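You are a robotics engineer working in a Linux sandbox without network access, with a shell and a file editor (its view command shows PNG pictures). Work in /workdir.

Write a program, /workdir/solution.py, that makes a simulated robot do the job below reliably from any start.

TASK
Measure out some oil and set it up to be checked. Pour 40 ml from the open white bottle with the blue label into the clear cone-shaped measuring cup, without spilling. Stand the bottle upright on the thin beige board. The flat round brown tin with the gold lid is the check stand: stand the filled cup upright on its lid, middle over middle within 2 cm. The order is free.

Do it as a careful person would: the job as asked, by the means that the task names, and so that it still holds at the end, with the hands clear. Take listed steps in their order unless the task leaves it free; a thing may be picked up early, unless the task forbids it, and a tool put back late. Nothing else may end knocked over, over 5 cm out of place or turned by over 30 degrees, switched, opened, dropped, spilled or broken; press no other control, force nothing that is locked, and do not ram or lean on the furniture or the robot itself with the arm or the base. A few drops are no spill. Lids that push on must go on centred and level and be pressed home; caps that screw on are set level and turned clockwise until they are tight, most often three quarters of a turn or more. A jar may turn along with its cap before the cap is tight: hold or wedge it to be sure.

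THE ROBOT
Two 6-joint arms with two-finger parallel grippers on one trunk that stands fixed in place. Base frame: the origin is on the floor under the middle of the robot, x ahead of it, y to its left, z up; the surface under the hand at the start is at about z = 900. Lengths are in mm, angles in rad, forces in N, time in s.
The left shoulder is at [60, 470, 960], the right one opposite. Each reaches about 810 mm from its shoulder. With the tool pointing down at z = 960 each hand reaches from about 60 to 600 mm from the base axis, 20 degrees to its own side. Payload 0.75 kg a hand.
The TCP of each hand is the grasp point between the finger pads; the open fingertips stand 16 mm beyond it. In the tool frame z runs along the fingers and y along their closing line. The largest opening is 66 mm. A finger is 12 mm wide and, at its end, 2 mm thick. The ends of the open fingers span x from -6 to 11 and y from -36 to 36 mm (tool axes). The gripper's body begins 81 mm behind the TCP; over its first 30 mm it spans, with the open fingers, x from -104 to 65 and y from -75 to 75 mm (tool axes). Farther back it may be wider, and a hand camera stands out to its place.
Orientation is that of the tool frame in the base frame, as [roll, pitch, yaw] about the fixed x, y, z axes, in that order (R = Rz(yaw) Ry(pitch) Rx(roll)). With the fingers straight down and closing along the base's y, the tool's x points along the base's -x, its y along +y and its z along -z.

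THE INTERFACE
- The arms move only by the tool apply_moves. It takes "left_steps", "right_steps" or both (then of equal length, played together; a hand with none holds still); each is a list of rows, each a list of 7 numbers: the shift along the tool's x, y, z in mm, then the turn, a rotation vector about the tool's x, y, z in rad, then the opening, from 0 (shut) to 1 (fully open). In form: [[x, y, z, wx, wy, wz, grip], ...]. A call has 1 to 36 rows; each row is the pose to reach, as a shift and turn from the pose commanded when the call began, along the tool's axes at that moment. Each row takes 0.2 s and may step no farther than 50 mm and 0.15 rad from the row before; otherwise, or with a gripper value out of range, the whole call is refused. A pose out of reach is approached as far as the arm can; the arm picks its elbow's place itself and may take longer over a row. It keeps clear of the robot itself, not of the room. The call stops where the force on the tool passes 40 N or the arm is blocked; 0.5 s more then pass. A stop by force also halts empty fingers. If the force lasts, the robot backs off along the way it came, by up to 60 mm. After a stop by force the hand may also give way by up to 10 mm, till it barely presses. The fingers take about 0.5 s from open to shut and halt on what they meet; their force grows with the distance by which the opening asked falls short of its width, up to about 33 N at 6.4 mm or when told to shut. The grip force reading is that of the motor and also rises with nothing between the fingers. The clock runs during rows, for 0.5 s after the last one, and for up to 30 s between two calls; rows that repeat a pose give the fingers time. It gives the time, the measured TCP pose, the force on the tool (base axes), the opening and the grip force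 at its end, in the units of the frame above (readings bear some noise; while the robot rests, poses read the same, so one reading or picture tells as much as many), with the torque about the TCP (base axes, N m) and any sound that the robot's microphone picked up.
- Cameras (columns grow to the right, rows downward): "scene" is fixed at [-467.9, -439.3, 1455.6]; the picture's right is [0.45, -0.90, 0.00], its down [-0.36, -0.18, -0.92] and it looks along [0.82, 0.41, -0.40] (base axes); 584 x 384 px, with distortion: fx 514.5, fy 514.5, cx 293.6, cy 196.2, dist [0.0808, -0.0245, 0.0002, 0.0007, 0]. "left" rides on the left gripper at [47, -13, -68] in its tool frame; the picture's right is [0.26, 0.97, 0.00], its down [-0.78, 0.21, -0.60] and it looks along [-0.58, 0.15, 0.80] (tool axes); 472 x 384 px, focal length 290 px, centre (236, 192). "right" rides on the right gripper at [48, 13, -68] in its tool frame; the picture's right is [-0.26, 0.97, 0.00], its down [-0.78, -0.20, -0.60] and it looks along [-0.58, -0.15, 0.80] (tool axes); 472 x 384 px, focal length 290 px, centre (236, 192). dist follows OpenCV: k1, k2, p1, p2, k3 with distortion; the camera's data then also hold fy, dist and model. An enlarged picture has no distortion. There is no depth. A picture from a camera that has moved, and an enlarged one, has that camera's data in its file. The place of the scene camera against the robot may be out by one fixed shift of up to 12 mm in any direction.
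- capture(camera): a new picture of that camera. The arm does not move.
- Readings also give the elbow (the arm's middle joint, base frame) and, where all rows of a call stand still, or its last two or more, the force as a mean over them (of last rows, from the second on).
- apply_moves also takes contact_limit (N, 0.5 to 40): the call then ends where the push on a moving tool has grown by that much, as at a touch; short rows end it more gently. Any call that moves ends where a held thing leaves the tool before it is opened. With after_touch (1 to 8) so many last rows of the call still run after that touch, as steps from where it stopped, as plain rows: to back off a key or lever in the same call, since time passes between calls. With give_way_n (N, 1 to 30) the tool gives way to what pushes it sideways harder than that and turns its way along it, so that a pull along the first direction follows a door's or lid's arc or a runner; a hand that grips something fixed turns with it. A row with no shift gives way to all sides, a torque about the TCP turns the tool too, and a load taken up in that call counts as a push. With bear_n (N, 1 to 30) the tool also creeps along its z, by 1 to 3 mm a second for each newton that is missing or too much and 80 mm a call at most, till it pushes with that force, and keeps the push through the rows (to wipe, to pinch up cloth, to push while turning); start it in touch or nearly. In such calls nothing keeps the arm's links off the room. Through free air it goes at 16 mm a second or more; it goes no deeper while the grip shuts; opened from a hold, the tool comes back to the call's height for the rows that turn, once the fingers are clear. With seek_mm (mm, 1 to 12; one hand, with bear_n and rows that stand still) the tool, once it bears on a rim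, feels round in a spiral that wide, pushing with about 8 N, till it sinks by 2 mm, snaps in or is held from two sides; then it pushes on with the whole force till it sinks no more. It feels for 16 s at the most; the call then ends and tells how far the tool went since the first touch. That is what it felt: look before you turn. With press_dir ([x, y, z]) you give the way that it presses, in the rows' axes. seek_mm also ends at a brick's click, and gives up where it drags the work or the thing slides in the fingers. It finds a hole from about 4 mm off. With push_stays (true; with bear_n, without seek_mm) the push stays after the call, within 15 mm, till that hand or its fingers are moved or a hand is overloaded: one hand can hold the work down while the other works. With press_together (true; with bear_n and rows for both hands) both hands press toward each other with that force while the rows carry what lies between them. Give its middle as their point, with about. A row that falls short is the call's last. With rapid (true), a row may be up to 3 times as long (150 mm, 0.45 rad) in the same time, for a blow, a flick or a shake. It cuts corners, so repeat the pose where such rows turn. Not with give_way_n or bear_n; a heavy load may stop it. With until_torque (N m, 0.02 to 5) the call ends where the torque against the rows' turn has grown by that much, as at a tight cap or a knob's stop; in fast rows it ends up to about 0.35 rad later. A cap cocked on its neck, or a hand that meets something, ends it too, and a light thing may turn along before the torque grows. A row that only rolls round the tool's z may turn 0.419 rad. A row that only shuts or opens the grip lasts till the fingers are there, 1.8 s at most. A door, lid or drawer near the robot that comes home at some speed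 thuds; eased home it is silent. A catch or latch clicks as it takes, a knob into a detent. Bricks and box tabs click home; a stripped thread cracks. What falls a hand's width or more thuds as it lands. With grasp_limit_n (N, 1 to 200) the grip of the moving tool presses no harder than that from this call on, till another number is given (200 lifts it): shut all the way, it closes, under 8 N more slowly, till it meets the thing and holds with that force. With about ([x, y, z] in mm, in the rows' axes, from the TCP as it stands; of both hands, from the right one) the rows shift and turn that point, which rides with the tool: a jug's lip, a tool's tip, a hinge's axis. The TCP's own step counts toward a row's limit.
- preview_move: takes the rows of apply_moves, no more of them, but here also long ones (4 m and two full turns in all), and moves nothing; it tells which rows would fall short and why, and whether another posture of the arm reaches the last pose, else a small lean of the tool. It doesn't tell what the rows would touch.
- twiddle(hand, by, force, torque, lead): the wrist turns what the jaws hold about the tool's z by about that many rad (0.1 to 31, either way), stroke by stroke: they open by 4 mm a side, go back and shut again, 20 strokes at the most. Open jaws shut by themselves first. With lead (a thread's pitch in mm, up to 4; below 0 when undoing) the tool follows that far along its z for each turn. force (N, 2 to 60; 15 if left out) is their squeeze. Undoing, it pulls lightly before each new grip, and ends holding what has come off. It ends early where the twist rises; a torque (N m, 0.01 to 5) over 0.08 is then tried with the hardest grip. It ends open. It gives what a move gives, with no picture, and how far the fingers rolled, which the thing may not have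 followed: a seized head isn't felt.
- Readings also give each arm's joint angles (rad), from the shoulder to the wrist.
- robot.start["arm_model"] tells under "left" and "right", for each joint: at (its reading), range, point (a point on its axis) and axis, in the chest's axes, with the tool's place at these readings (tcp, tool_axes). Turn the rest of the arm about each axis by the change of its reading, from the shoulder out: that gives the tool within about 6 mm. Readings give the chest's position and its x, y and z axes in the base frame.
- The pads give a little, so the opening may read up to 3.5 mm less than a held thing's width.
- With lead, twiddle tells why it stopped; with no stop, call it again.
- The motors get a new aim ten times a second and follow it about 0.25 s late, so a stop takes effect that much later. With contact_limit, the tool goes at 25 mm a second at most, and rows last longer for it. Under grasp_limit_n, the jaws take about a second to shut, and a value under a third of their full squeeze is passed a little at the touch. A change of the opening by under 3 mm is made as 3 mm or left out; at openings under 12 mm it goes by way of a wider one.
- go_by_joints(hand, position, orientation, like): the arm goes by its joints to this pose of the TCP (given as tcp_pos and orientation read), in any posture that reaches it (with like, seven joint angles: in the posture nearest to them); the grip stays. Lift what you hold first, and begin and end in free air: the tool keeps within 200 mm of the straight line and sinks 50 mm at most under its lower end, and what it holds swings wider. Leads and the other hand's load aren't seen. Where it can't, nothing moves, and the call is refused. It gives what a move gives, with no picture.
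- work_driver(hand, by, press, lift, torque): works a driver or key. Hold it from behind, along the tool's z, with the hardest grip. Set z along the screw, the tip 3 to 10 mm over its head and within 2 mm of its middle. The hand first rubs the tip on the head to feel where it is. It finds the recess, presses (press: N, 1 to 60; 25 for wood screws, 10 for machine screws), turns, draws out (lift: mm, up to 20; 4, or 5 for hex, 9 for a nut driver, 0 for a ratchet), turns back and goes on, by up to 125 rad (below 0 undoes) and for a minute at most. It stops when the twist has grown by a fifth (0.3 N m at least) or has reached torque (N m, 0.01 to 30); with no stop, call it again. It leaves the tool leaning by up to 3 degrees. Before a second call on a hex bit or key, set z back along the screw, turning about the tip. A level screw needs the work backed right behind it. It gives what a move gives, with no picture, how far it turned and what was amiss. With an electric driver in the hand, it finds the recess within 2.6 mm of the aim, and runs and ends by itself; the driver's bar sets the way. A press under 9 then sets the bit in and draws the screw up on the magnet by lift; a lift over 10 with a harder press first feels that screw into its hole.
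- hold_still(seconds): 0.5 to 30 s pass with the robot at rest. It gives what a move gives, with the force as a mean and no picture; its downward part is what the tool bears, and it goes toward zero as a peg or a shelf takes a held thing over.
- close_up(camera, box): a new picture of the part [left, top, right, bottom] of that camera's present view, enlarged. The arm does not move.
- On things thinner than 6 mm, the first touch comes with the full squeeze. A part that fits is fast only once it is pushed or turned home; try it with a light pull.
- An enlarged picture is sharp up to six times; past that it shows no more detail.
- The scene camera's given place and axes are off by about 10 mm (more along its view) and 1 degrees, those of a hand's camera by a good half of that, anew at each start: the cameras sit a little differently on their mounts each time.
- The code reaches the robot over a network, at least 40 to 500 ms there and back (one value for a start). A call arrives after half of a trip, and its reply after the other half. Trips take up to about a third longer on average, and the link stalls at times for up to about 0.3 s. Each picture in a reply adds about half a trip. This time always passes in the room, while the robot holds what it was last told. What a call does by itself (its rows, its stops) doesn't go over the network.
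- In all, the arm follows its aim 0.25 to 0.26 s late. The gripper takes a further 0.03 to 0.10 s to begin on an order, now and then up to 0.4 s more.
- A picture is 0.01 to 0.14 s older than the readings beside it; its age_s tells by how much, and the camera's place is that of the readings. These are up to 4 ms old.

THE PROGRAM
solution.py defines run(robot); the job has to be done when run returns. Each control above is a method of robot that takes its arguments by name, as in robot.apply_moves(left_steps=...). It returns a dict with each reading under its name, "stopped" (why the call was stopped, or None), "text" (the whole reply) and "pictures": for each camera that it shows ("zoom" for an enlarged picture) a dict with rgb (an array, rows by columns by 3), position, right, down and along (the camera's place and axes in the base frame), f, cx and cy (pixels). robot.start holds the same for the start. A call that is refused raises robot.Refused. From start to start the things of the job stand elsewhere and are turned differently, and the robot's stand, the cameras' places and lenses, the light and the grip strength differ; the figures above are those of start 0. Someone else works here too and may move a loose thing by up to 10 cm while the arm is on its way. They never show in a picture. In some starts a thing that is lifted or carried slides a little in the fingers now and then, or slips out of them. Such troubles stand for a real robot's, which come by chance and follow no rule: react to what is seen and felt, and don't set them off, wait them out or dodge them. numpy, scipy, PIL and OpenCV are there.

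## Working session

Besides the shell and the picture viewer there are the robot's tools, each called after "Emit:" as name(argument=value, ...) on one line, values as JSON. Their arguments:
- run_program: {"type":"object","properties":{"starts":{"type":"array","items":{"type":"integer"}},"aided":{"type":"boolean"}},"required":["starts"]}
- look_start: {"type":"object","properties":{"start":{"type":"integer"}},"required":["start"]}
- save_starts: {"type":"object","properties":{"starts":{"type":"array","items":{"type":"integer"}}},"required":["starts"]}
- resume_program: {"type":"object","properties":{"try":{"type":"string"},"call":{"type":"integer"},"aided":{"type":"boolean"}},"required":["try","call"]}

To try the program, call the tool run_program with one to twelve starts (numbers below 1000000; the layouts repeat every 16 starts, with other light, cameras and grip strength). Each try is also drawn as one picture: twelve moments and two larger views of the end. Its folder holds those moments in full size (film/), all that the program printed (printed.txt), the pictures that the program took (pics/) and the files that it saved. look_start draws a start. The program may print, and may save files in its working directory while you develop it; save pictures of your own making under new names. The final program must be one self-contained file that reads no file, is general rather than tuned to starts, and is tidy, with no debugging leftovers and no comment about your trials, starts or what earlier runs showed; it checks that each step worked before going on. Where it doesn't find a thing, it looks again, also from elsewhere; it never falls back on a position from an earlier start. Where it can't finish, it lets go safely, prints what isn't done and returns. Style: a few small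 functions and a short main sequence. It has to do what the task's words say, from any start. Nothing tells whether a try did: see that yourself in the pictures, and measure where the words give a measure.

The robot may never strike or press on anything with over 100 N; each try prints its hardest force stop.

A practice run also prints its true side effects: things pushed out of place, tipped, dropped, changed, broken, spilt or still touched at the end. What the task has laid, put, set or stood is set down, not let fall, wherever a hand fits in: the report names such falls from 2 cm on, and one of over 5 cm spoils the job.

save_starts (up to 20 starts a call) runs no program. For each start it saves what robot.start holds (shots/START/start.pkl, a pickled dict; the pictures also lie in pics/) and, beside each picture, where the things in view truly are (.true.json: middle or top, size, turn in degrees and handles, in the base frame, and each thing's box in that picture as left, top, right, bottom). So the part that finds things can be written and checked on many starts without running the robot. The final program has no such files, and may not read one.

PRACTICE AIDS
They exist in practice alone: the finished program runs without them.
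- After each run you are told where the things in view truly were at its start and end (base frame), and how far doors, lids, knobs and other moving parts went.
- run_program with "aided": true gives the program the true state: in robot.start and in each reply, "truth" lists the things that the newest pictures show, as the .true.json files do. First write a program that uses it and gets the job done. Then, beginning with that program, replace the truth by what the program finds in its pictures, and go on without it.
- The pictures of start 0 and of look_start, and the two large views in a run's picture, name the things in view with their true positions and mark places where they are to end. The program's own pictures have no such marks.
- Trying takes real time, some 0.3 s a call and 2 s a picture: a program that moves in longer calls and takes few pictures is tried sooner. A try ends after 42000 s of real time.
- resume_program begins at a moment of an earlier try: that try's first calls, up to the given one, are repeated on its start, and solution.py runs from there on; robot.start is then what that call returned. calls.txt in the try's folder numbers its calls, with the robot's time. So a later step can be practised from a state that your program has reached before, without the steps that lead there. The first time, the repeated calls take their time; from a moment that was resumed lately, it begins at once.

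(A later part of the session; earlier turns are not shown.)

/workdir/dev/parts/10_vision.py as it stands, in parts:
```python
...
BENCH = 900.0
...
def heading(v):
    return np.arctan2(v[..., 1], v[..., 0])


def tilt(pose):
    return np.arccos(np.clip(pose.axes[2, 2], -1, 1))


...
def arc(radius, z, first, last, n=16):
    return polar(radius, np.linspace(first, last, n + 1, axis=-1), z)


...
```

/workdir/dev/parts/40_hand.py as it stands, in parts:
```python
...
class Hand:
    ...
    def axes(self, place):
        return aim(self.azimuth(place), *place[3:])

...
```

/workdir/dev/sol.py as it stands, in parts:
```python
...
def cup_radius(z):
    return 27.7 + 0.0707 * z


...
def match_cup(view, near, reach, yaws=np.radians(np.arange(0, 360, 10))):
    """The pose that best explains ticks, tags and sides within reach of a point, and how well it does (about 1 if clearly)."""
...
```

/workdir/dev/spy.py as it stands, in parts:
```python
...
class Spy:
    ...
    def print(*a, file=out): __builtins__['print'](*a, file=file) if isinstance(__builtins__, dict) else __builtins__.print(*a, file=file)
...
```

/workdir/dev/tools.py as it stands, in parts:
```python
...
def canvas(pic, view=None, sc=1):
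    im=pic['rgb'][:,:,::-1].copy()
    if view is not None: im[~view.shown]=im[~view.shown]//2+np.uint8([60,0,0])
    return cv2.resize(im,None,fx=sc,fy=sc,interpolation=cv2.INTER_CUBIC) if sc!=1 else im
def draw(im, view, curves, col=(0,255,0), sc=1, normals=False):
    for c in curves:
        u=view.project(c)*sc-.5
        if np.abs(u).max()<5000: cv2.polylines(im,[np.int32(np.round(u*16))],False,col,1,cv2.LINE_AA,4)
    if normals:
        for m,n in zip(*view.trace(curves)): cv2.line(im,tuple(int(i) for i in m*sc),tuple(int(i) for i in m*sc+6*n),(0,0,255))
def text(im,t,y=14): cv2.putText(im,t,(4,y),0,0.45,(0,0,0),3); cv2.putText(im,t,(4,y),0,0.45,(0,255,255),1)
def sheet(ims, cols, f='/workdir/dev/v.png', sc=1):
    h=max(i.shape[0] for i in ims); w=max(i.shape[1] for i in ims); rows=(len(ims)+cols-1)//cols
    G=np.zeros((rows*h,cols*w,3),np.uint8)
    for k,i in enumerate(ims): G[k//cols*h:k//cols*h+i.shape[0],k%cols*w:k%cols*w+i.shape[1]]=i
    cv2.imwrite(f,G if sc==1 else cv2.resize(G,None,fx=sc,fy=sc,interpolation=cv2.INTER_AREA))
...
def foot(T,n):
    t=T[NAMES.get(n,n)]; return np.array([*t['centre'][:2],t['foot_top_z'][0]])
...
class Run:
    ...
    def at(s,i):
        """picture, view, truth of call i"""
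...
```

```bash
cd /workdir/dev; cat parts/40_hand.py parts/50_job.py
```

```text
# ---------------------------------------------------------------- the hands
# A place is [x, y, z, pitch, roll]: the fingers always point away from the shoulder, which keeps the wrist calm.

# Outline of an open finger (tool frame): along one edge to the tip, across the tip, back along the other edge.
FINGER = np.array([[17.8, 48.5, -20], [10.6, 32.8, 16], [0.4, 32.7, 16], [-11.7, 35.7, -20]])


def aim(azimuth, pitch, roll=0.0):
    """Tool axes with the fingers along azimuth and pitched down, then rolled about them."""
    z, y = polar(np.cos(pitch), azimuth, -np.sin(pitch)), polar(1, azimuth + np.pi / 2)
    return np.column_stack([np.cross(y, z), y, z]) @ turn(roll * UP)


def camera_pose(picture):
    u, _, v = np.linalg.svd([picture["right"], picture["down"], picture["along"]])
    return np.array(picture["position"], float), u @ v


class Hand:
    def __init__(self, robot, side):
        self.robot, self.side, self.grip, self.skew = robot, side, 1.0, np.eye(3)
        start = robot.start
        self.shoulder = np.array(start["chest position"]) + start["arm_model"][side]["point"][1]
        self.read(start)
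        self.told = self.home = self.place
        self.load = None
        self.whole = start["pictures"][side]
        eye, axes = camera_pose(self.whole)
        self.given_mount = self.mount = (eye - self.pos) @ self.rot, axes @ self.rot
        rgb = self.whole["rgb"] + 5.0
        self.balance = np.median(rgb.mean(axis=2, keepdims=True) / rgb, axis=(0, 1))
        self.calibrate(self.whole)

    def read(self, reply):
        self.pos = np.array(reply[self.side + "_tcp_pos"], float)
        self.read_rot = Rotation.from_euler("xyz", reply[self.side + "_orientation"]).as_matrix()
        self.opening = reply[self.side + "_opening"]

    @property
    def rot(self):
        """The tool's axes: as read, put right by what the camera has seen of upright things."""
        return self.read_rot @ self.skew

    @property
    def place(self):
        return self.place_with(self.rot)

    def place_with(self, rot):
        level = aim(self.azimuth(self.pos), 0).T @ rot
        return np.r_[self.pos, np.arctan2(level[0, 2], level[2, 2]), np.arctan2(level[1, 0], level[1, 1])]

    def level(self, pose):
        """Take a thing that has been seen standing as the vertical. Returns its pose, put right."""
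        right = np.cross(pose.axes[:, 2], UP)
        self.skew = self.skew @ turn(right @ self.rot)
        return Pose(self.pos + turn(right) @ (pose.foot - self.pos), turn(right) @ pose.axes)

    def azimuth(self, point):
        return heading(point[:3] - self.shoulder)

    def radius(self, point):
        return length((point[:3] - self.shoulder) * FLAT)

    def axes(self, place):
        return aim(self.azimuth(place), *place[3:])

    def play(self, way, **options):
        """Command these places, one a row."""
        axes = self.axes(self.told)
        rows = [[*((place - self.told)[:3] @ axes), *Rotation.from_matrix(axes.T @ self.axes(place)).as_rotvec(),
                 self.grip] for place in way]
        reply = self.robot.apply_moves(**{self.side + "_steps": np.array(rows).tolist()}, **options)
        self.read(reply)
        self.told = self.place_with(self.read_rot) if reply["stopped"] else way[-1]
        if reply["stopped"]:
            raise Trouble(f"the {self.side} arm stopped: {reply['stopped']}")

    def shift(self, change, speed=30.0):
        """Change the commanded place along a straight line; speed is in mm a row."""
        goal = self.told + change
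        turns = Rotation.from_matrix([self.axes(place) for place in line(self.told, goal, 20)])
        swing = 20 * (turns[:-1].inv() * turns[1:]).magnitude().max()
        rows = int(np.ceil(max(length(change[:3]) / speed, swing / min(speed / 200, 0.13), 1)))
        for part in np.array_split(line(self.told, goal, rows)[1:], 1 + rows // 37):
            self.play(part)

    def go(self, place, speed=30.0, within=6.0):
        """Move, and make up for what the soft joints leave undone; a miss to the side counts threefold."""
        for _ in range(6):
            self.shift(place - self.place, speed)
            if length((place[:3] - self.pos) @ aim(self.azimuth(place), 0) * [1, 3, 1]) < within:
                return

    def squeeze(self, force):
        """Shut the fingers with this force; with none, open them."""
        self.grip = float(not force)
        self.play([self.told], grasp_limit_n=force or 200)

    def backed(self, place, distance):
        """The place this far back on a gentle slope, or as far as the arm folds."""
        distance = np.clip(self.radius(place) - 205, 0, distance)
        return place + np.r_[polar(-distance, self.azimuth(place), distance / 4), 0, 0]

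    def placing(self, point, goal, pitch, roll=0.0):
        """The place at which this point of the tool's frame comes to the goal."""
        place = np.r_[goal, pitch, roll]
        for _ in range(3):
            place[:3] = goal - self.axes(place) @ point
        return place

    def view_of(self, picture):
        """The picture as a View, with the camera's mount as the fingers showed it."""
        eye, axes = camera_pose(picture)
        self.read_rot = axes.T @ self.given_mount[1]
        self.pos = eye - self.read_rot @ self.given_mount[0]
        hidden = [self.pos + polygon @ self.rot.T for polygon in self.fingers if self.grip == 1]
        return View(picture, self.pos + self.rot @ self.mount[0], self.mount[1] @ self.rot.T, hidden, self.balance)

    def look(self, at=None, across=None):
        """A new view; with a point and a size in mm, an enlarged one of that part."""
        if at is None:
            return self.view_of(self.robot.capture(camera=self.side)["pictures"][self.side])
        whole = self.whole
        q = self.mount[1] @ ((at - self.pos) @ self.rot - self.mount[0])
        size = np.array(whole["rgb"].shape[1::-1], float)
        half = size / 2 * np.clip(across * whole["f"] / max(q[2], 1) / size[1], 0.2, 1)
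        middle = np.clip([whole["cx"], whole["cy"]] + whole["f"] * q[:2] / max(q[2], 1), half, size - half)
        box = [int(round(v)) for v in (*(middle - half), *(middle + half))]
        return self.view_of(self.robot.close_up(camera=self.side, box=box)["pictures"]["zoom"])

    def vantage(self, point, away, height):
        """The place from which the camera, this far away and this high, sees a spot just under the fingertips."""
        reach, way = self.radius(point), self.azimuth(point)
        radius = np.clip(reach - away, 120, 480)
        pitch = min(np.arctan2(height, reach - radius) + 0.37, np.pi / 2)
        return self.placing(self.mount[0] * [1, 0, 1], self.shoulder * FLAT + polar(radius, way, BENCH + height), pitch)

    def calibrate(self, picture):
        """Find how the camera really sits on the gripper, from the outline of the open fingers."""
        eye, axes = self.given_mount
        view = View(picture, eye, axes)
        edges = [line(a, b, n) for finger in (FINGER[::-1], FINGER * [1, -1, 1])
                 for a, b, n in zip(finger, finger[1:], (12, 5, 12))]
        shifts = grid(steps(18, 2), steps(14, 2), steps(15, 5))
        eye_shift = shifts[view.contrast([view.light] * 6, [edge - shifts[:, None] for edge in edges], 4, 0.5).argmax()]
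        x, share = fit_edges(view, [view.light] * 6,
                             lambda x: [(edge - eye - eye_shift - x[:3]) @ turn(x[3:]) + eye for edge in edges],
                             np.array([5, 5, 5, 0.006, 0.006, 0.006]), 0.4, 10)
        self.mount = eye + eye_shift + x[:3], axes @ turn(x[3:]).T
        whole = np.vstack([1.9 * FINGER[0] - 0.9 * FINGER[1], FINGER[1:3], 2.2 * FINGER[3] - 1.2 * FINGER[2], [-20, 70, -50]])
        self.fingers = [whole, whole * [1, -1, 1]]
        return share


# ---------------------------------------------------------------- finding things

last_seen = {}


def sight(hand, shape, near, reach, least=0.6):
    """The thing's pose, if the hand's camera shows it standing within reach of a point."""
    view = hand.look(near + shape.middle * UP, shape.size + 2 * reach)
    pose, share = match_cup(view, near, reach) if shape is CUP else match_standing(view, shape, near, reach)
    if share > least:
        return pose if shape is OIL or share < 0.5 else hand.level(pose)


def resight(hand, shape, reach, least=0.6):
    """The same for a thing that should be near where it was last seen."""
    pose = sight(hand, shape, last_seen[shape.name], reach, least)
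    if not pose:
        raise Trouble(f"the {shape.name} is no longer where it was")
    last_seen[shape.name] = pose.foot
    return pose


def find(hand, shape):
    """Search the bench, from where the thing was last seen or else the middle, and confirm it from closer by."""
    spots = grid([400, 280, 520], steps(400, 200), [BENCH])
    first = last_seen.get(shape.name, spots[2])
    costs = length((spots - first) * [3, 1, 0]) + 0.5 * length(spots - hand.shoulder)
    for spot in [first, *(spot for spot in spots[costs.argsort()] if length(spot - first) > 50)]:
        hand.go(hand.vantage(spot, 290, 300), speed=45, within=60)
        pose = sight(hand, shape, spot, 150, least=0.45)
        if pose:
            hand.go(hand.vantage(pose.foot, 240, 230), within=40)
            pose = sight(hand, shape, pose.foot, 45)
        if pose:
            last_seen[shape.name] = pose.foot
            return pose.foot
    raise Trouble(f"the {shape.name} is not to be seen")


# ---------------------------------------------------------------- taking, carrying and setting down

Grasp = namedtuple("Grasp", "shape height pitch force")
Load = namedtuple("Load", "grasp pose width origin")  # the pose is in the tool's frame

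BOTTLE_GRASP, CUP_GRASP = Grasp(BOTTLE, 80, 0.2, 35), Grasp(OIL, 32, 0.95, 16)
PADS = np.array([4.5, 0.0, 0.0])
RISE = np.array([0.0, 0.0, 1.0, 0.0, 0.0])


def held(hand):
    return Pose(hand.pos + hand.rot @ hand.load.pose.foot, hand.rot @ hand.load.pose.axes)


def in_tool(hand, pose):
    return Pose((pose.foot - hand.pos) @ hand.rot, hand.rot.T @ pose.axes)


def holding(hand):
    return hand.load and abs(hand.opening - hand.load.width) < 6


def bringing(hand, goal, height=0.0, roll=0.0):
    """The place at which the held thing's axis, at this height over its foot, comes to the goal."""
    foot, axes = hand.load.pose
    return hand.placing(foot + height * axes[:, 2], goal, hand.load.grasp.pitch, roll)


def check_hold(hand):
    """Make sure that the thing still sits well in the fingers, and note how."""
    grasp, expected = hand.load.grasp, held(hand)
    feet = expected.foot + grid(steps(4, 2), steps(4, 2), steps(20, 2))
    pose, share = match(hand.look(), grasp.shape, [Pose(feet, expected.axes)], lean=0.08)
    height = (hand.pos - pose.foot) @ pose.axes[:, 2]
    if not holding(hand) or share < 0.25 or abs(height - grasp.height) > 18:
        raise Trouble(f"the {grasp.shape.name} has slipped")
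    hand.load = hand.load._replace(pose=in_tool(hand, pose))


def take(hand, grasp):
    """Come up to the thing along the fingers, looking again on the way, grip it and lift it."""
    foot = find(hand, grasp.shape)
    for back, speed, within, reach in (110, 30, 15, 40), (70, 15, 8, 16), (36, 12, 5, 12), (18, 8, 4, 0), (0, 6, 5, 0):
        hand.go(hand.backed(hand.placing(PADS, foot + grasp.height * UP, grasp.pitch), back), speed, within)
        if reach:
            foot = resight(hand, grasp.shape, reach, least=0.35).foot
    hand.squeeze(grasp.force)
    if hand.opening < 45:
        raise Trouble(f"the fingers missed the {grasp.shape.name}")
    hand.load = Load(grasp, in_tool(hand, Pose(foot, np.eye(3))), hand.opening, hand.place)
    hand.go(hand.place + 40 * RISE, speed=10, within=10)
    check_hold(hand)


def carry(hand, place):
    """Take the load there, swinging the arm where it is drawn in the most."""
    near, far = sorted((hand.pos, place[:3]), key=hand.radius)
    corner = hand.shoulder * FLAT + polar(hand.radius(near), hand.azimuth(far), max(near[2], far[2]))
    hand.go(np.r_[corner, place[3:]], speed=15, within=25)
    hand.go(place, speed=15, within=10)


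def watch(watcher, hand):
    """Where the other hand's camera sees the held thing."""
    shape, expected = hand.load.grasp.shape, held(hand)
    view = watcher.look(expected.foot + shape.middle * expected.axes[:, 2], shape.size + 100)
    feet = expected.foot + grid(*[steps(48, shape.step)] * 3)
    pose, share = match(view, shape, [Pose(feet, expected.axes)])
    if share < 0.4:
        raise Trouble(f"the {shape.name} is not to be seen in the hand")
    return pose


def lower(hand):
    """Let the load down in short steps, until the hand no longer follows."""
    slack, deepest = 40, hand.pos[2] - 70
    while slack > 0 and hand.pos[2] > deepest:
        before = hand.pos[2]
        hand.shift(-4 * RISE)
        sunk = before - hand.pos[2]
        slack = 12 if sunk > 2.8 else slack - (4 - sunk)
        hand.look()
    hand.shift(8 * RISE)


def release(hand):
    """Open the fingers and take them clear."""
    hand.squeeze(None)
    hand.load = None
    hand.go(hand.backed(hand.place, 75), speed=10, within=25)
    hand.go(hand.place + max(BENCH + 230 - hand.pos[2], 0) * RISE, within=40)


def let_go(hand):
    """Put back whatever the hand still holds, and clear the bench."""
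    if holding(hand):
        carry(hand, hand.load.origin + 40 * RISE)
        lower(hand)
    release(hand)


def stand(hand, watcher, base, top, tolerance):
    """Stand the load on the middle of the base, as the other hand's camera shows the two."""
    shape = hand.load.grasp.shape
    carry(hand, bringing(hand, last_seen[base.name] * FLAT + (BENCH + top + 30) * UP))
    watcher.go(watcher.vantage(last_seen[base.name], 300, 260), speed=45, within=40)
    for reach in 140, 20, 20:
        goal = resight(watcher, base, reach, least=0.45).foot + top * UP
        miss = (goal - watch(watcher, hand).foot) * FLAT
        if length(miss) < 4:
            break
        hand.go(hand.place + np.r_[miss, 0, 0], speed=10, within=5)
    lower(hand)
    watch(watcher, hand)
    release(hand)
    last_seen[shape.name] = goal
    miss = resight(watcher, shape, 30, least=0.45).foot - resight(watcher, base, 20, least=0.35).foot
    if length(miss * FLAT) > tolerance:
        raise Trouble(f"the {shape.name} stands off the middle of the {base.name}")


# ---------------------------------------------------------------- pouring

DOSE = 40.0
TIP = np.radians([0.0, 0.0, 0.0, 0.0, -1.0])


def observe(watcher):
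    """Settle the camera beside the cup. Returns the cup's pose."""
    watcher.go(watcher.vantage(find(watcher, CUP), 205, 95))
    return resight(watcher, CUP, 30)


def gauge(watcher, cup):
    return read_oil(watcher.look(cup.foot + 75 * UP, 200), cup)[0]


def trickle(hand, watcher, cup, volume):
    """Tip on while the oil runs too slowly and back while it runs too fast, until the dose is nearly in."""
    gain = 0.0
    while volume + gain < DOSE - 0.5:
        if hand.place[4] < -2.0:
            raise Trouble("no more oil comes")
        wanted = np.clip((DOSE - volume) / 4, 0.8, 5)
        hand.shift(np.clip(0.25 * (wanted - gain) + 0.08 * wanted, -1.5, 1.0) * TIP)
        before, volume = volume, gauge(watcher, cup)
        gain = max(volume - before, 0)


def pour(hand, watcher, cup):
    """Bring the bottle's mouth over the cup and fill that up to the dose."""
    def over(foot):
        return bringing(hand, foot + 122 * UP, MOUTH + 2, -np.pi / 2) * [1, 1, 1, 1, 0]

    for _ in range(2):
        cup = sight(watcher, CUP, cup.foot, 30) or observe(watcher)
        aside = np.r_[polar(45, hand.azimuth(cup.foot) - np.pi / 2), 0, 0]
        carry(hand, over(cup.foot) + aside)
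    check_hold(hand)
    place = over(cup.foot + held(hand).foot - watch(watcher, hand).foot)
    hand.go(place + aside, speed=10)
    try:
        hand.go(place + 50 * TIP, speed=15, within=5)
        volume = gauge(watcher, cup)
        while volume < DOSE - 1.5:
            trickle(hand, watcher, cup, volume)
            hand.shift(-6 * TIP)
            hand.robot.hold_still(seconds=2)
            volume = gauge(watcher, cup)
            if volume < DOSE - 1.5:
                hand.shift(5 * TIP)
    finally:
        hand.shift((np.degrees(hand.told[4]) + 40) * TIP, speed=15)
        hand.go(place + aside, speed=15, within=15)
    print(f"The cup holds {volume:.0f} ml.")


# ---------------------------------------------------------------- the job

def measure_out(left, right):
    find(right, BOARD)
    cup = observe(left)
    take(right, BOTTLE_GRASP)
    pour(right, left, cup)
    left.look(cup.foot + 25 * UP, 110)


def stand_bottle(left, right):
    release(left)
    if not right.load:
        find(right, BOARD)
        take(right, BOTTLE_GRASP)
    stand(right, left, BOARD, BOARD_TOP, tolerance=25)


def stand_cup(left, right):
    right.go(right.home, speed=45, within=60)
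    left.go(left.vantage(find(left, TIN), 150, 140), within=15)
    resight(left, TIN, 25)
    take(left, CUP_GRASP)
    stand(left, right, TIN, TIN_TOP, tolerance=14)


def attempt(step, left, right):
    for _ in range(4):
        try:
            step(left, right)
            return True
        except Trouble as trouble:
            print(f"Trouble: {trouble}.")
            let_go(right)
            let_go(left)
    return False


def run(robot):
    last_seen.clear()
    left, right = Hand(robot, "left"), Hand(robot, "right")
    for step in measure_out, stand_bottle, stand_cup:
        if not attempt(step, left, right):
            print("Not done:", step.__name__)
            return
```

```bash
cd /workdir/dev; cat tools.py spy.py e10.py show.py det.sh moves.py build.sh t.py; ls ../runs/018_start3 ../runs/018_start3/pics
```

```text
import sys, pickle, json, glob, time, numpy as np, cv2
sys.path.insert(0,'/workdir/dev')
import sol
from sol import *
class Fake:
    def __init__(s, start): s.start=start
def start(s): return pickle.load(open(f'/workdir/shots/{s}/start.pkl','rb'))
def hands(st):
    H={}
    for h in ('left','right'):
        H[h]=Hand(Fake(st),h)
    return H
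def canvas(pic, view=None, sc=1):
    im=pic['rgb'][:,:,::-1].copy()
    if view is not None: im[~view.shown]=im[~view.shown]//2+np.uint8([60,0,0])
    return cv2.resize(im,None,fx=sc,fy=sc,interpolation=cv2.INTER_CUBIC) if sc!=1 else im
def draw(im, view, curves, col=(0,255,0), sc=1, normals=False):
    for c in curves:
        u=view.project(c)*sc-.5
        if np.abs(u).max()<5000: cv2.polylines(im,[np.int32(np.round(u*16))],False,col,1,cv2.LINE_AA,4)
    if normals:
        for m,n in zip(*view.trace(curves)): cv2.line(im,tuple(int(i) for i in m*sc),tuple(int(i) for i in m*sc+6*n),(0,0,255))
def text(im,t,y=14): cv2.putText(im,t,(4,y),0,0.45,(0,0,0),3); cv2.putText(im,t,(4,y),0,0.45,(0,255,255),1)
def sheet(ims, cols, f='/workdir/dev/v.png', sc=1):
    h=max(i.shape[0] for i in ims); w=max(i.shape[1] for i in ims); rows=(len(ims)+cols-1)//cols
    G=np.zeros((rows*h,cols*w,3),np.uint8)
    for k,i in enumerate(ims): G[k//cols*h:k//cols*h+i.shape[0],k%cols*w:k%cols*w+i.shape[1]]=i
    cv2.imwrite(f,G if sc==1 else cv2.resize(G,None,fx=sc,fy=sc,interpolation=cv2.INTER_AREA))
np.set_printoptions(precision=2,suppress=True,linewidth=170)
NAMES=dict(bottle='oil bottle',cup='measuring cup',board='batch board',tin='wax tin')
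def records(run):
    """yield (tag, side, picture, hand, truth) for each picture of a spied run"""
    log=pickle.load(open(run+'/log.pkl','rb')); st=log[0]['r']; H=hands(st)
    T={t['name']:t for t in st.get('truth',[])}
    for i,e in enumerate(log[1:]):
        T={**T,**{t['name']:t for t in e['r'].get('truth',[])}}
        if e['call']=='apply_moves':
            for h in H:
                if h+'_steps' in e['kw']: H[h].grip=e['kw'][h+'_steps'][-1][6]
        if e['call'] in ('capture','close_up') and e['kw']['camera']!='scene':
            side=e['kw']['camera']; pic=list(e['r']['pictures'].values())[0]
            yield e['tag'],side,pic,H[side],T
def foot(T,n):
    t=T[NAMES.get(n,n)]; return np.array([*t['centre'][:2],t['foot_top_z'][0]])
SH={'bottle':BOTTLE,'tin':TIN,'board':BOARD,'cup':OIL,'neck':NECK}
class Run:
    def __init__(s,name):
        s.dir=(glob.glob(f'/workdir/runs/{name}') or glob.glob(f'/workdir/runs/{name}*'))[0]; s.log=pickle.load(open(s.dir+'/log.pkl','rb')); s.H=hands(s.log[0]['r'])
    def at(s,i):
        """picture, view, truth of call i"""
        T={}
        for e in s.log[:i+1]:
            T.update({t['name']:t for t in e['r'].get('truth',[])})
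            if e['call']=='apply_moves':
                for h in s.H:
                    if h+'_steps' in e['kw']: s.H[h].grip=e['kw'][h+'_steps'][-1][6]
                    s.H[h].read(e['r'])
        e=s.log[i]; pic=list(e['r']['pictures'].values())[0]; s.hand=s.H[e['kw']['camera']]
        s.hand.skew=e.get('skew',np.eye(3))
        return pic,s.hand.view_of(pic),T
    def show(s,i,sc=1,plain=False):
        pic,v,T=s.at(i); im=canvas(pic,None,sc); e=s.log[i]
        for name,pose,share in ([] if plain else e.get('fits',[])):
            pose=Pose(*pose)
            if name=='cup' and ('observe' in e['tag'] or 'pour' in e['tag']):
                draw(im,v,[pose.foot+arc(cup_radius(z),z,0,2*np.pi,40)@pose.axes.T for z in (0,75)],sc=sc)
            elif name in SH: draw(im,v,drawn(v,SH[name].outline,pose),sc=sc)
            text(im,f'{name} {share:.2f}',30)
        if 'oil' in e and e['oil'][0] and not plain:
            draw(im,v,drawn(v,oil_outline,Pose(*e['oil'][1]),np.interp(e['oil'][0],25*np.arange(8),np.r_[OIL_FLOOR,TICKS])),sc=sc); text(im,'%.1f ml'%e['oil'][0],30)
        text(im,f"{i} {e['tag'][-40:]}")
        return im


# ---- development only: record everything
import pickle as _pk, sys as _sys, traceback as _tb, time as _time
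_NAMES = {'bottle': 'oil bottle', 'cup': 'measuring cup', 'neck': 'oil bottle', 'board': 'batch board', 'tin': 'wax tin'}
def _stack():
    f, out = _sys._getframe(1), []
    while f:
        n = f.f_code.co_name
        if n == 'run': break
        if n not in ('f', 'w', 'play', 'shift', 'look', '_stack', '<genexpr>', 'resight', 'attempt'): out.append(n)
        f = f.f_back
    return '/'.join(out[::-1])
class Spy:
    def __init__(s, robot):
        s.r, s.start, s.Refused, s.log = robot, robot.start, robot.Refused, []
        s.log.append(dict(call='start', tag='', kw={}, r=robot.start))
        s.truth = {t['name']: t for t in robot.start.get('truth', [])}
        s.t = 0
    def __getattr__(s, n):
        def f(**kw):
            r = getattr(s.r, n)(**kw)
            s.log.append(dict(call=n, tag=_stack(), kw=kw, r={k: v for k, v in r.items() if k != 'text' or r['stopped']}))
            s.truth.update({t['name']: t for t in r.get('truth', [])}); s.t = r.get('t', s.t)
            return r
        return f
    def save(s):
        _pk.dump(s.log, open('log.pkl', 'wb'))
    def foot(s, n):
        t = s.truth.get(_NAMES[n])
        return np.array([*t['centre'][:2], t['foot_top_z'][0]]) if t else np.full(3, np.nan)
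_job = run
def run(robot):
    np.set_printoptions(precision=1, suppress=True, linewidth=170)
    spy = Spy(robot); G = globals()
    out = open('detail.txt', 'w')
    def print(*a, file=out): __builtins__['print'](*a, file=file) if isinstance(__builtins__, dict) else __builtins__.print(*a, file=file)
    G['print'] = lambda *a: (print(len(spy.log) - 1, *a), print(len(spy.log) - 1, *a, file=_sys.stdout))
    def wrap(name, show):
        g = G[name]
        def w(*a, **k):
            r = g(*a, **k); show(r, *a, **k); return r
        G[name] = w
    def note(shape, r):
        spy.log[-1].setdefault('fits', []).append((shape, tuple(r[0]), r[1]))
        print(f'{len(spy.log)-1:3d} {spy.t:6.1f}', spy.log[-1]['tag'], shape, f'{r[1]:.2f}', r[0].foot, 'err', r[0].foot - spy.foot(shape), f'tilt {np.degrees(tilt(r[0])):.1f}')
    wrap('match', lambda r, view, shape, *a, **k: note(shape.name, r))
    wrap('match_cup', lambda r, *a, **k: note('cup', r))
    def oil(r, view, cup):
        spy.log[-1]['oil'] = (r[0], tuple(r[1]), tuple(cup))
        m = [e for e in spy.log if 'right_joint angles' in e['r']][-1]['r']
        print(f'{len(spy.log)-1:3d} {spy.t:6.1f} oil {r[0]:.1f}', r[1].foot - cup.foot, 'q7 %.1f' % np.degrees(m['right_joint angles'][-1]))
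    wrap('read_oil', oil)
    _play = Hand.play
    def w(self, way, **k):
        try: _play(self, way, **k)
        finally: spy.log[-1]['told'] = self.told.copy()
    Hand.play = w
    _view = Hand.view_of
    def w(self, picture):
        spy.log[-1]['skew'] = self.skew.copy(); return _view(self, picture)
    Hand.view_of = w
    try:
        _job(spy)
    except Exception:
        _tb.print_exc(file=_sys.stdout)
    finally:
        spy.save(); out.close()


def run(robot):
    left = Hand(robot, "left")
    T = {t['name']: t for t in robot.start['truth']}
    find(left, TIN)
    spot = np.array([400, 0, BENCH])
    left.go(left.vantage(spot, 290, 300), speed=45, within=60)
    left.look(spot + 38 * UP, 450)
    cup = robot.foot('cup')
    left.go(left.vantage(cup, 240, 230), within=40)
    left.look(cup + 38 * UP, 240)
    left.look(cup + 38 * UP, 150)
import sys; from tools import *
# show.py cols scale RUN:i,j,k ...
ims=[]
for a in sys.argv[3:]:
    n,ii=a.split(':'); R=Run(n); ims+=[R.show(int(i.rstrip('p')),plain=i.endswith('p')) for i in ii.split(',')]
sheet(ims,int(sys.argv[1]),sc=float(sys.argv[2]))
#!/bin/bash
# det.sh RUN from to
awk -v a=$2 -v b=$3 '$1>=a && $1<=b && !/ oil 0.0 /' /workdir/runs/$1/detail.txt | sed -E 's/measure_out\//M\//; s/stand_bottle\//B\//; s/stand_cup\//C\//; s/\/sight//; s/ +/ /g; s/^ ?([0-9]+) [0-9.]+ /\1 /; s/\[ /[/g'
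import sys; from tools import *
log=pickle.load(open((glob.glob(f'/workdir/runs/{sys.argv[1]}') or glob.glob(f'/workdir/runs/{sys.argv[1]}*'))[0]+'/log.pkl','rb')); a=int(sys.argv[2]); b=int(sys.argv[3]) if len(sys.argv)>3 else len(log)
H=hands(log[0]['r']); np.set_printoptions(precision=1)
for i,e in list(enumerate(log))[a:b+1]:
    if e['call']!='apply_moves': print(i,e['tag'],e['call']); continue
    s='left' if 'left_steps' in e['kw'] else 'right'; r=e['r']; h=H[s]; h.read(r); rows=e['kw'][s+'_steps']
    print(i,'%.1f'%r['t'],e['tag'],s[0],len(rows),np.array(rows[-1][:3]),'->',h.pos,np.degrees(h.place[3:]),'lag',h.pos-e['told'][:3],'op',h.opening,r[s+'_gripper_force'],'F',np.array(r[s+'_wrist_force']),r['stopped'] or '',r.get('sound') or r.get('sounds') or '')
#!/bin/bash
cd /workdir; cat dev/parts/*.py > dev/sol.py; cat dev/sol.py "$@" > solution.py
from tools import *
np.set_printoptions(precision=1)
for n in ('016','017_start1','017_start2','017_start3','017_start13'):
    R=Run(n); D={'left':[],'right':[]}
    for i,e in enumerate(R.log):
        for name,pose,share in e.get('fits',[]):
            if name=='cup' or share<.5 or 'watch' in e['tag'] or 'check' in e['tag']: continue
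            pic,v,T=R.at(i); h=R.hand; p=Pose(*pose); m=SH[name].middle
            tr=foot(T,name)+m*UP; 
            if length(p.foot+m*p.axes[:,2]-tr)>60: continue
            D[h.side].append((i,name,h.pos.copy(),h.rot.copy(),p.foot+m*p.axes[:,2],p.axes[:,2],tr))
    for side,d in D.items():
        if len(d)<5: continue
        def res(x,d=d):
            out=[]
            for i,name,pos,rot,c,ax,tr in d:
                E=rot@turn(x[:3])@rot.T
                out.append(np.r_[pos+x[3:]+E@(c-pos)-tr,np.degrees(E@ax)[:2]])
            return np.array(out)
        x=least_squares(lambda x:(res(x)*[1,1,1,2,2]).ravel(),np.zeros(6),x_scale=[.01]*3+[3]*3).x
        print(n,side,len(d),'e',np.degrees(x[:3]),'t',x[3:],'rms before',res(0*x).__pow__(2).mean(0)**.5,'after',(res(x)**2).mean(0)**.5)
        if n in('017_start2',) :
            for q,a,b in zip(d,res(0*x),res(x)): print('   ',q[0],q[1],q[2],a,b)
../runs/018_start3:
calls.txt
detail.txt
film
film.png
log.pkl
pics
printed.txt
solution.py

../runs/018_start3/pics:
000_left.json
000_left.png
000_right.json
000_right.png
000_scene.json
000_scene.png
002_zoom.json
002_zoom.png
005_zoom.json
005_zoom.png
007_zoom.json
007_zoom.png
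009_zoom.json
009_zoom.png
010_zoom.json
010_zoom.png
```

```bash
cd /workdir/dev; cat > t.py <<'E'
from tools import *
ims=[];ims2=[]
for s in (3,13,25,26,27,28,30,31,39,34):
    R=Run(f'018_start{s}'); idx=[i for i,e in enumerate(R.log) if e['call']=='close_up'][-3:]
    pic,v,T=R.at(idx[2]); im=canvas(pic); text(im,f"{s} yaw {T['measuring cup'].get('turn')}"); ims.append(im[:,44:428])
    pic,v,T=R.at(idx[0]); im=canvas(pic); ims2.append(im)
print(T['measuring cup'])
sheet(ims,4); sheet(ims2,4,f='/workdir/dev/v2.png',sc=.8)
E
python t.py
```

```text
{'name': 'measuring cup', 'centre': [296.0, 20.0, 938.0], 'size': [68.0, 66.0, 75.0], 'yaw': -25.0, 'tilt': 0, 'foot_top_z': [900.0, 975.0]}
```

View /workdir/dev/v.png

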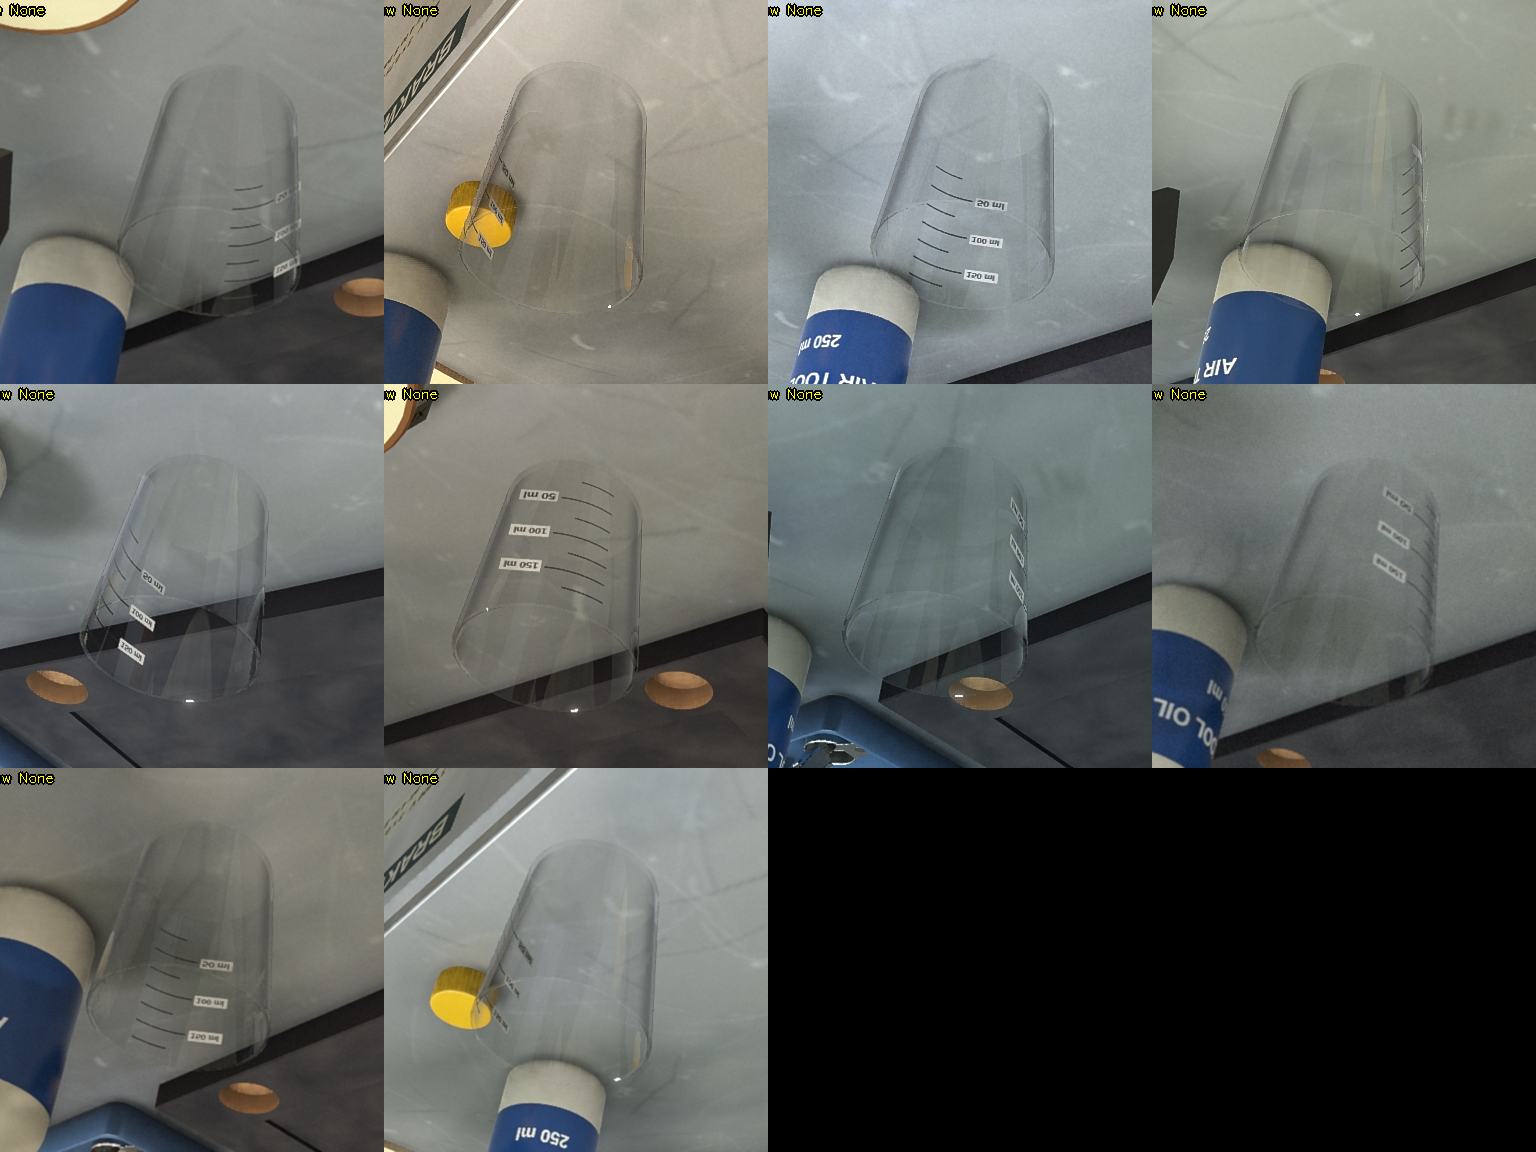

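```bash
cd /workdir/dev; cat > t.py <<'E'
from tools import *
np.set_printoptions(precision=1)
ims=[]
for s in (3,13,25,26,27,28,30,31,39,34):
    R=Run(f'018_start{s}'); idx=[i for i,e in enumerate(R.log) if e['call']=='close_up'][-3:]
    out=[]
    for k,i in enumerate(idx):
        pic,v,T=R.at(i); c=foot(T,'cup'); t0=time.time()
        near,reach=[(np.array([400,0,BENCH]),150),(c,45),(c,30)][k]
        p,sc=match_cup(v,near,reach); yaw=np.degrees(heading(p.axes[:,0]))
        out.append(f"{sc:.2f} {p.foot-c} dy {(yaw-T['measuring cup']['yaw']+92+180)%360-180:.0f} t{np.degrees(tilt(p)):.1f} {time.time()-t0:.1f}s")
        if k==2:
            im=canvas(pic); draw(im,v,[p.foot+arc(cup_radius(z),z,0,2*np.pi,40)@p.axes.T for z in (0,75)]); ims.append(im[:,44:428])
    print(s,' | '.join(out))
sheet(ims,4)
E
python t.py
```

```text
3 0.55 [ 2.6 13.   7.1] dy 0 t1.4 5.5s | 0.73 [ 4.3 11.6  2. ] dy -8 t0.9 0.7s | 0.95 [ 4.2 10.7  2. ] dy -7 t0.6 0.5s
13 0.65 [-7.4  2.6  2.7] dy 4 t2.0 5.1s | 0.64 [-6.1  3.4  3.8] dy -0 t0.9 0.7s | 0.80 [-4.3 -0.3  1.8] dy -2 t1.1 0.5s
25 0.83 [ 1.1  4.5 -1.1] dy -2 t0.1 5.4s | 1.19 [ 0.2  6.9 -0.4] dy 1 t0.7 0.7s | 1.40 [-0.4  7.4  0.2] dy 1 t0.3 0.5s
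26 0.50 [  6.5 -11.5 -14.8] dy -145 t0.5 5.3s | 0.63 [-1.3  0.2  2.4] dy -8 t1.4 0.7s | 0.75 [-1.4  0.1  2.5] dy -0 t1.6 0.5s
27 0.37 [-168.4   36.5   -9.2] dy -20 t0.3 5.4s | 0.71 [ 0.8 -1.2  2.8] dy -7 t0.9 0.7s | 0.95 [ 0.4 -1.6  2.1] dy -2 t1.0 0.5s
28 0.71 [  1.  -11.6  -3.4] dy -2 t1.5 5.2s | 1.03 [-4.4 -3.5  6. ] dy 1 t0.8 0.7s | 1.34 [-5.2 -2.7  8. ] dy 2 t1.5 0.5s
30 0.47 [ 21.4 -44.1 -17.6] dy -93 t1.5 5.2s | 0.51 [-5.3  0.1  2.3] dy 4 t1.0 0.7s | 0.71 [-4.8 -1.2  2.8] dy 3 t1.2 0.5s
31 0.44 [15.5  3.1 -3.8] dy -5 t1.3 5.2s | 0.60 [ 9.1  0.  -6.1] dy 1 t0.5 0.7s | 0.88 [ 7.   2.2 -1.7] dy 1 t0.7 0.5s
39 0.37 [-17.7  11.2   6.2] dy -0 t0.7 5.2s | 0.70 [-9.4  6.2  1.3] dy 4 t2.2 0.7s | 1.01 [-7.2  3.3 -1.3] dy 2 t1.0 0.5s
34 0.66 [ 4.6 -0.8 -2.1] dy -7 t1.1 5.2s | 0.68 [0.2 1.2 1.8] dy -1 t0.3 0.7s | 0.88 [-0.4  1.1  1.8] dy -2 t1.0 0.5s
```

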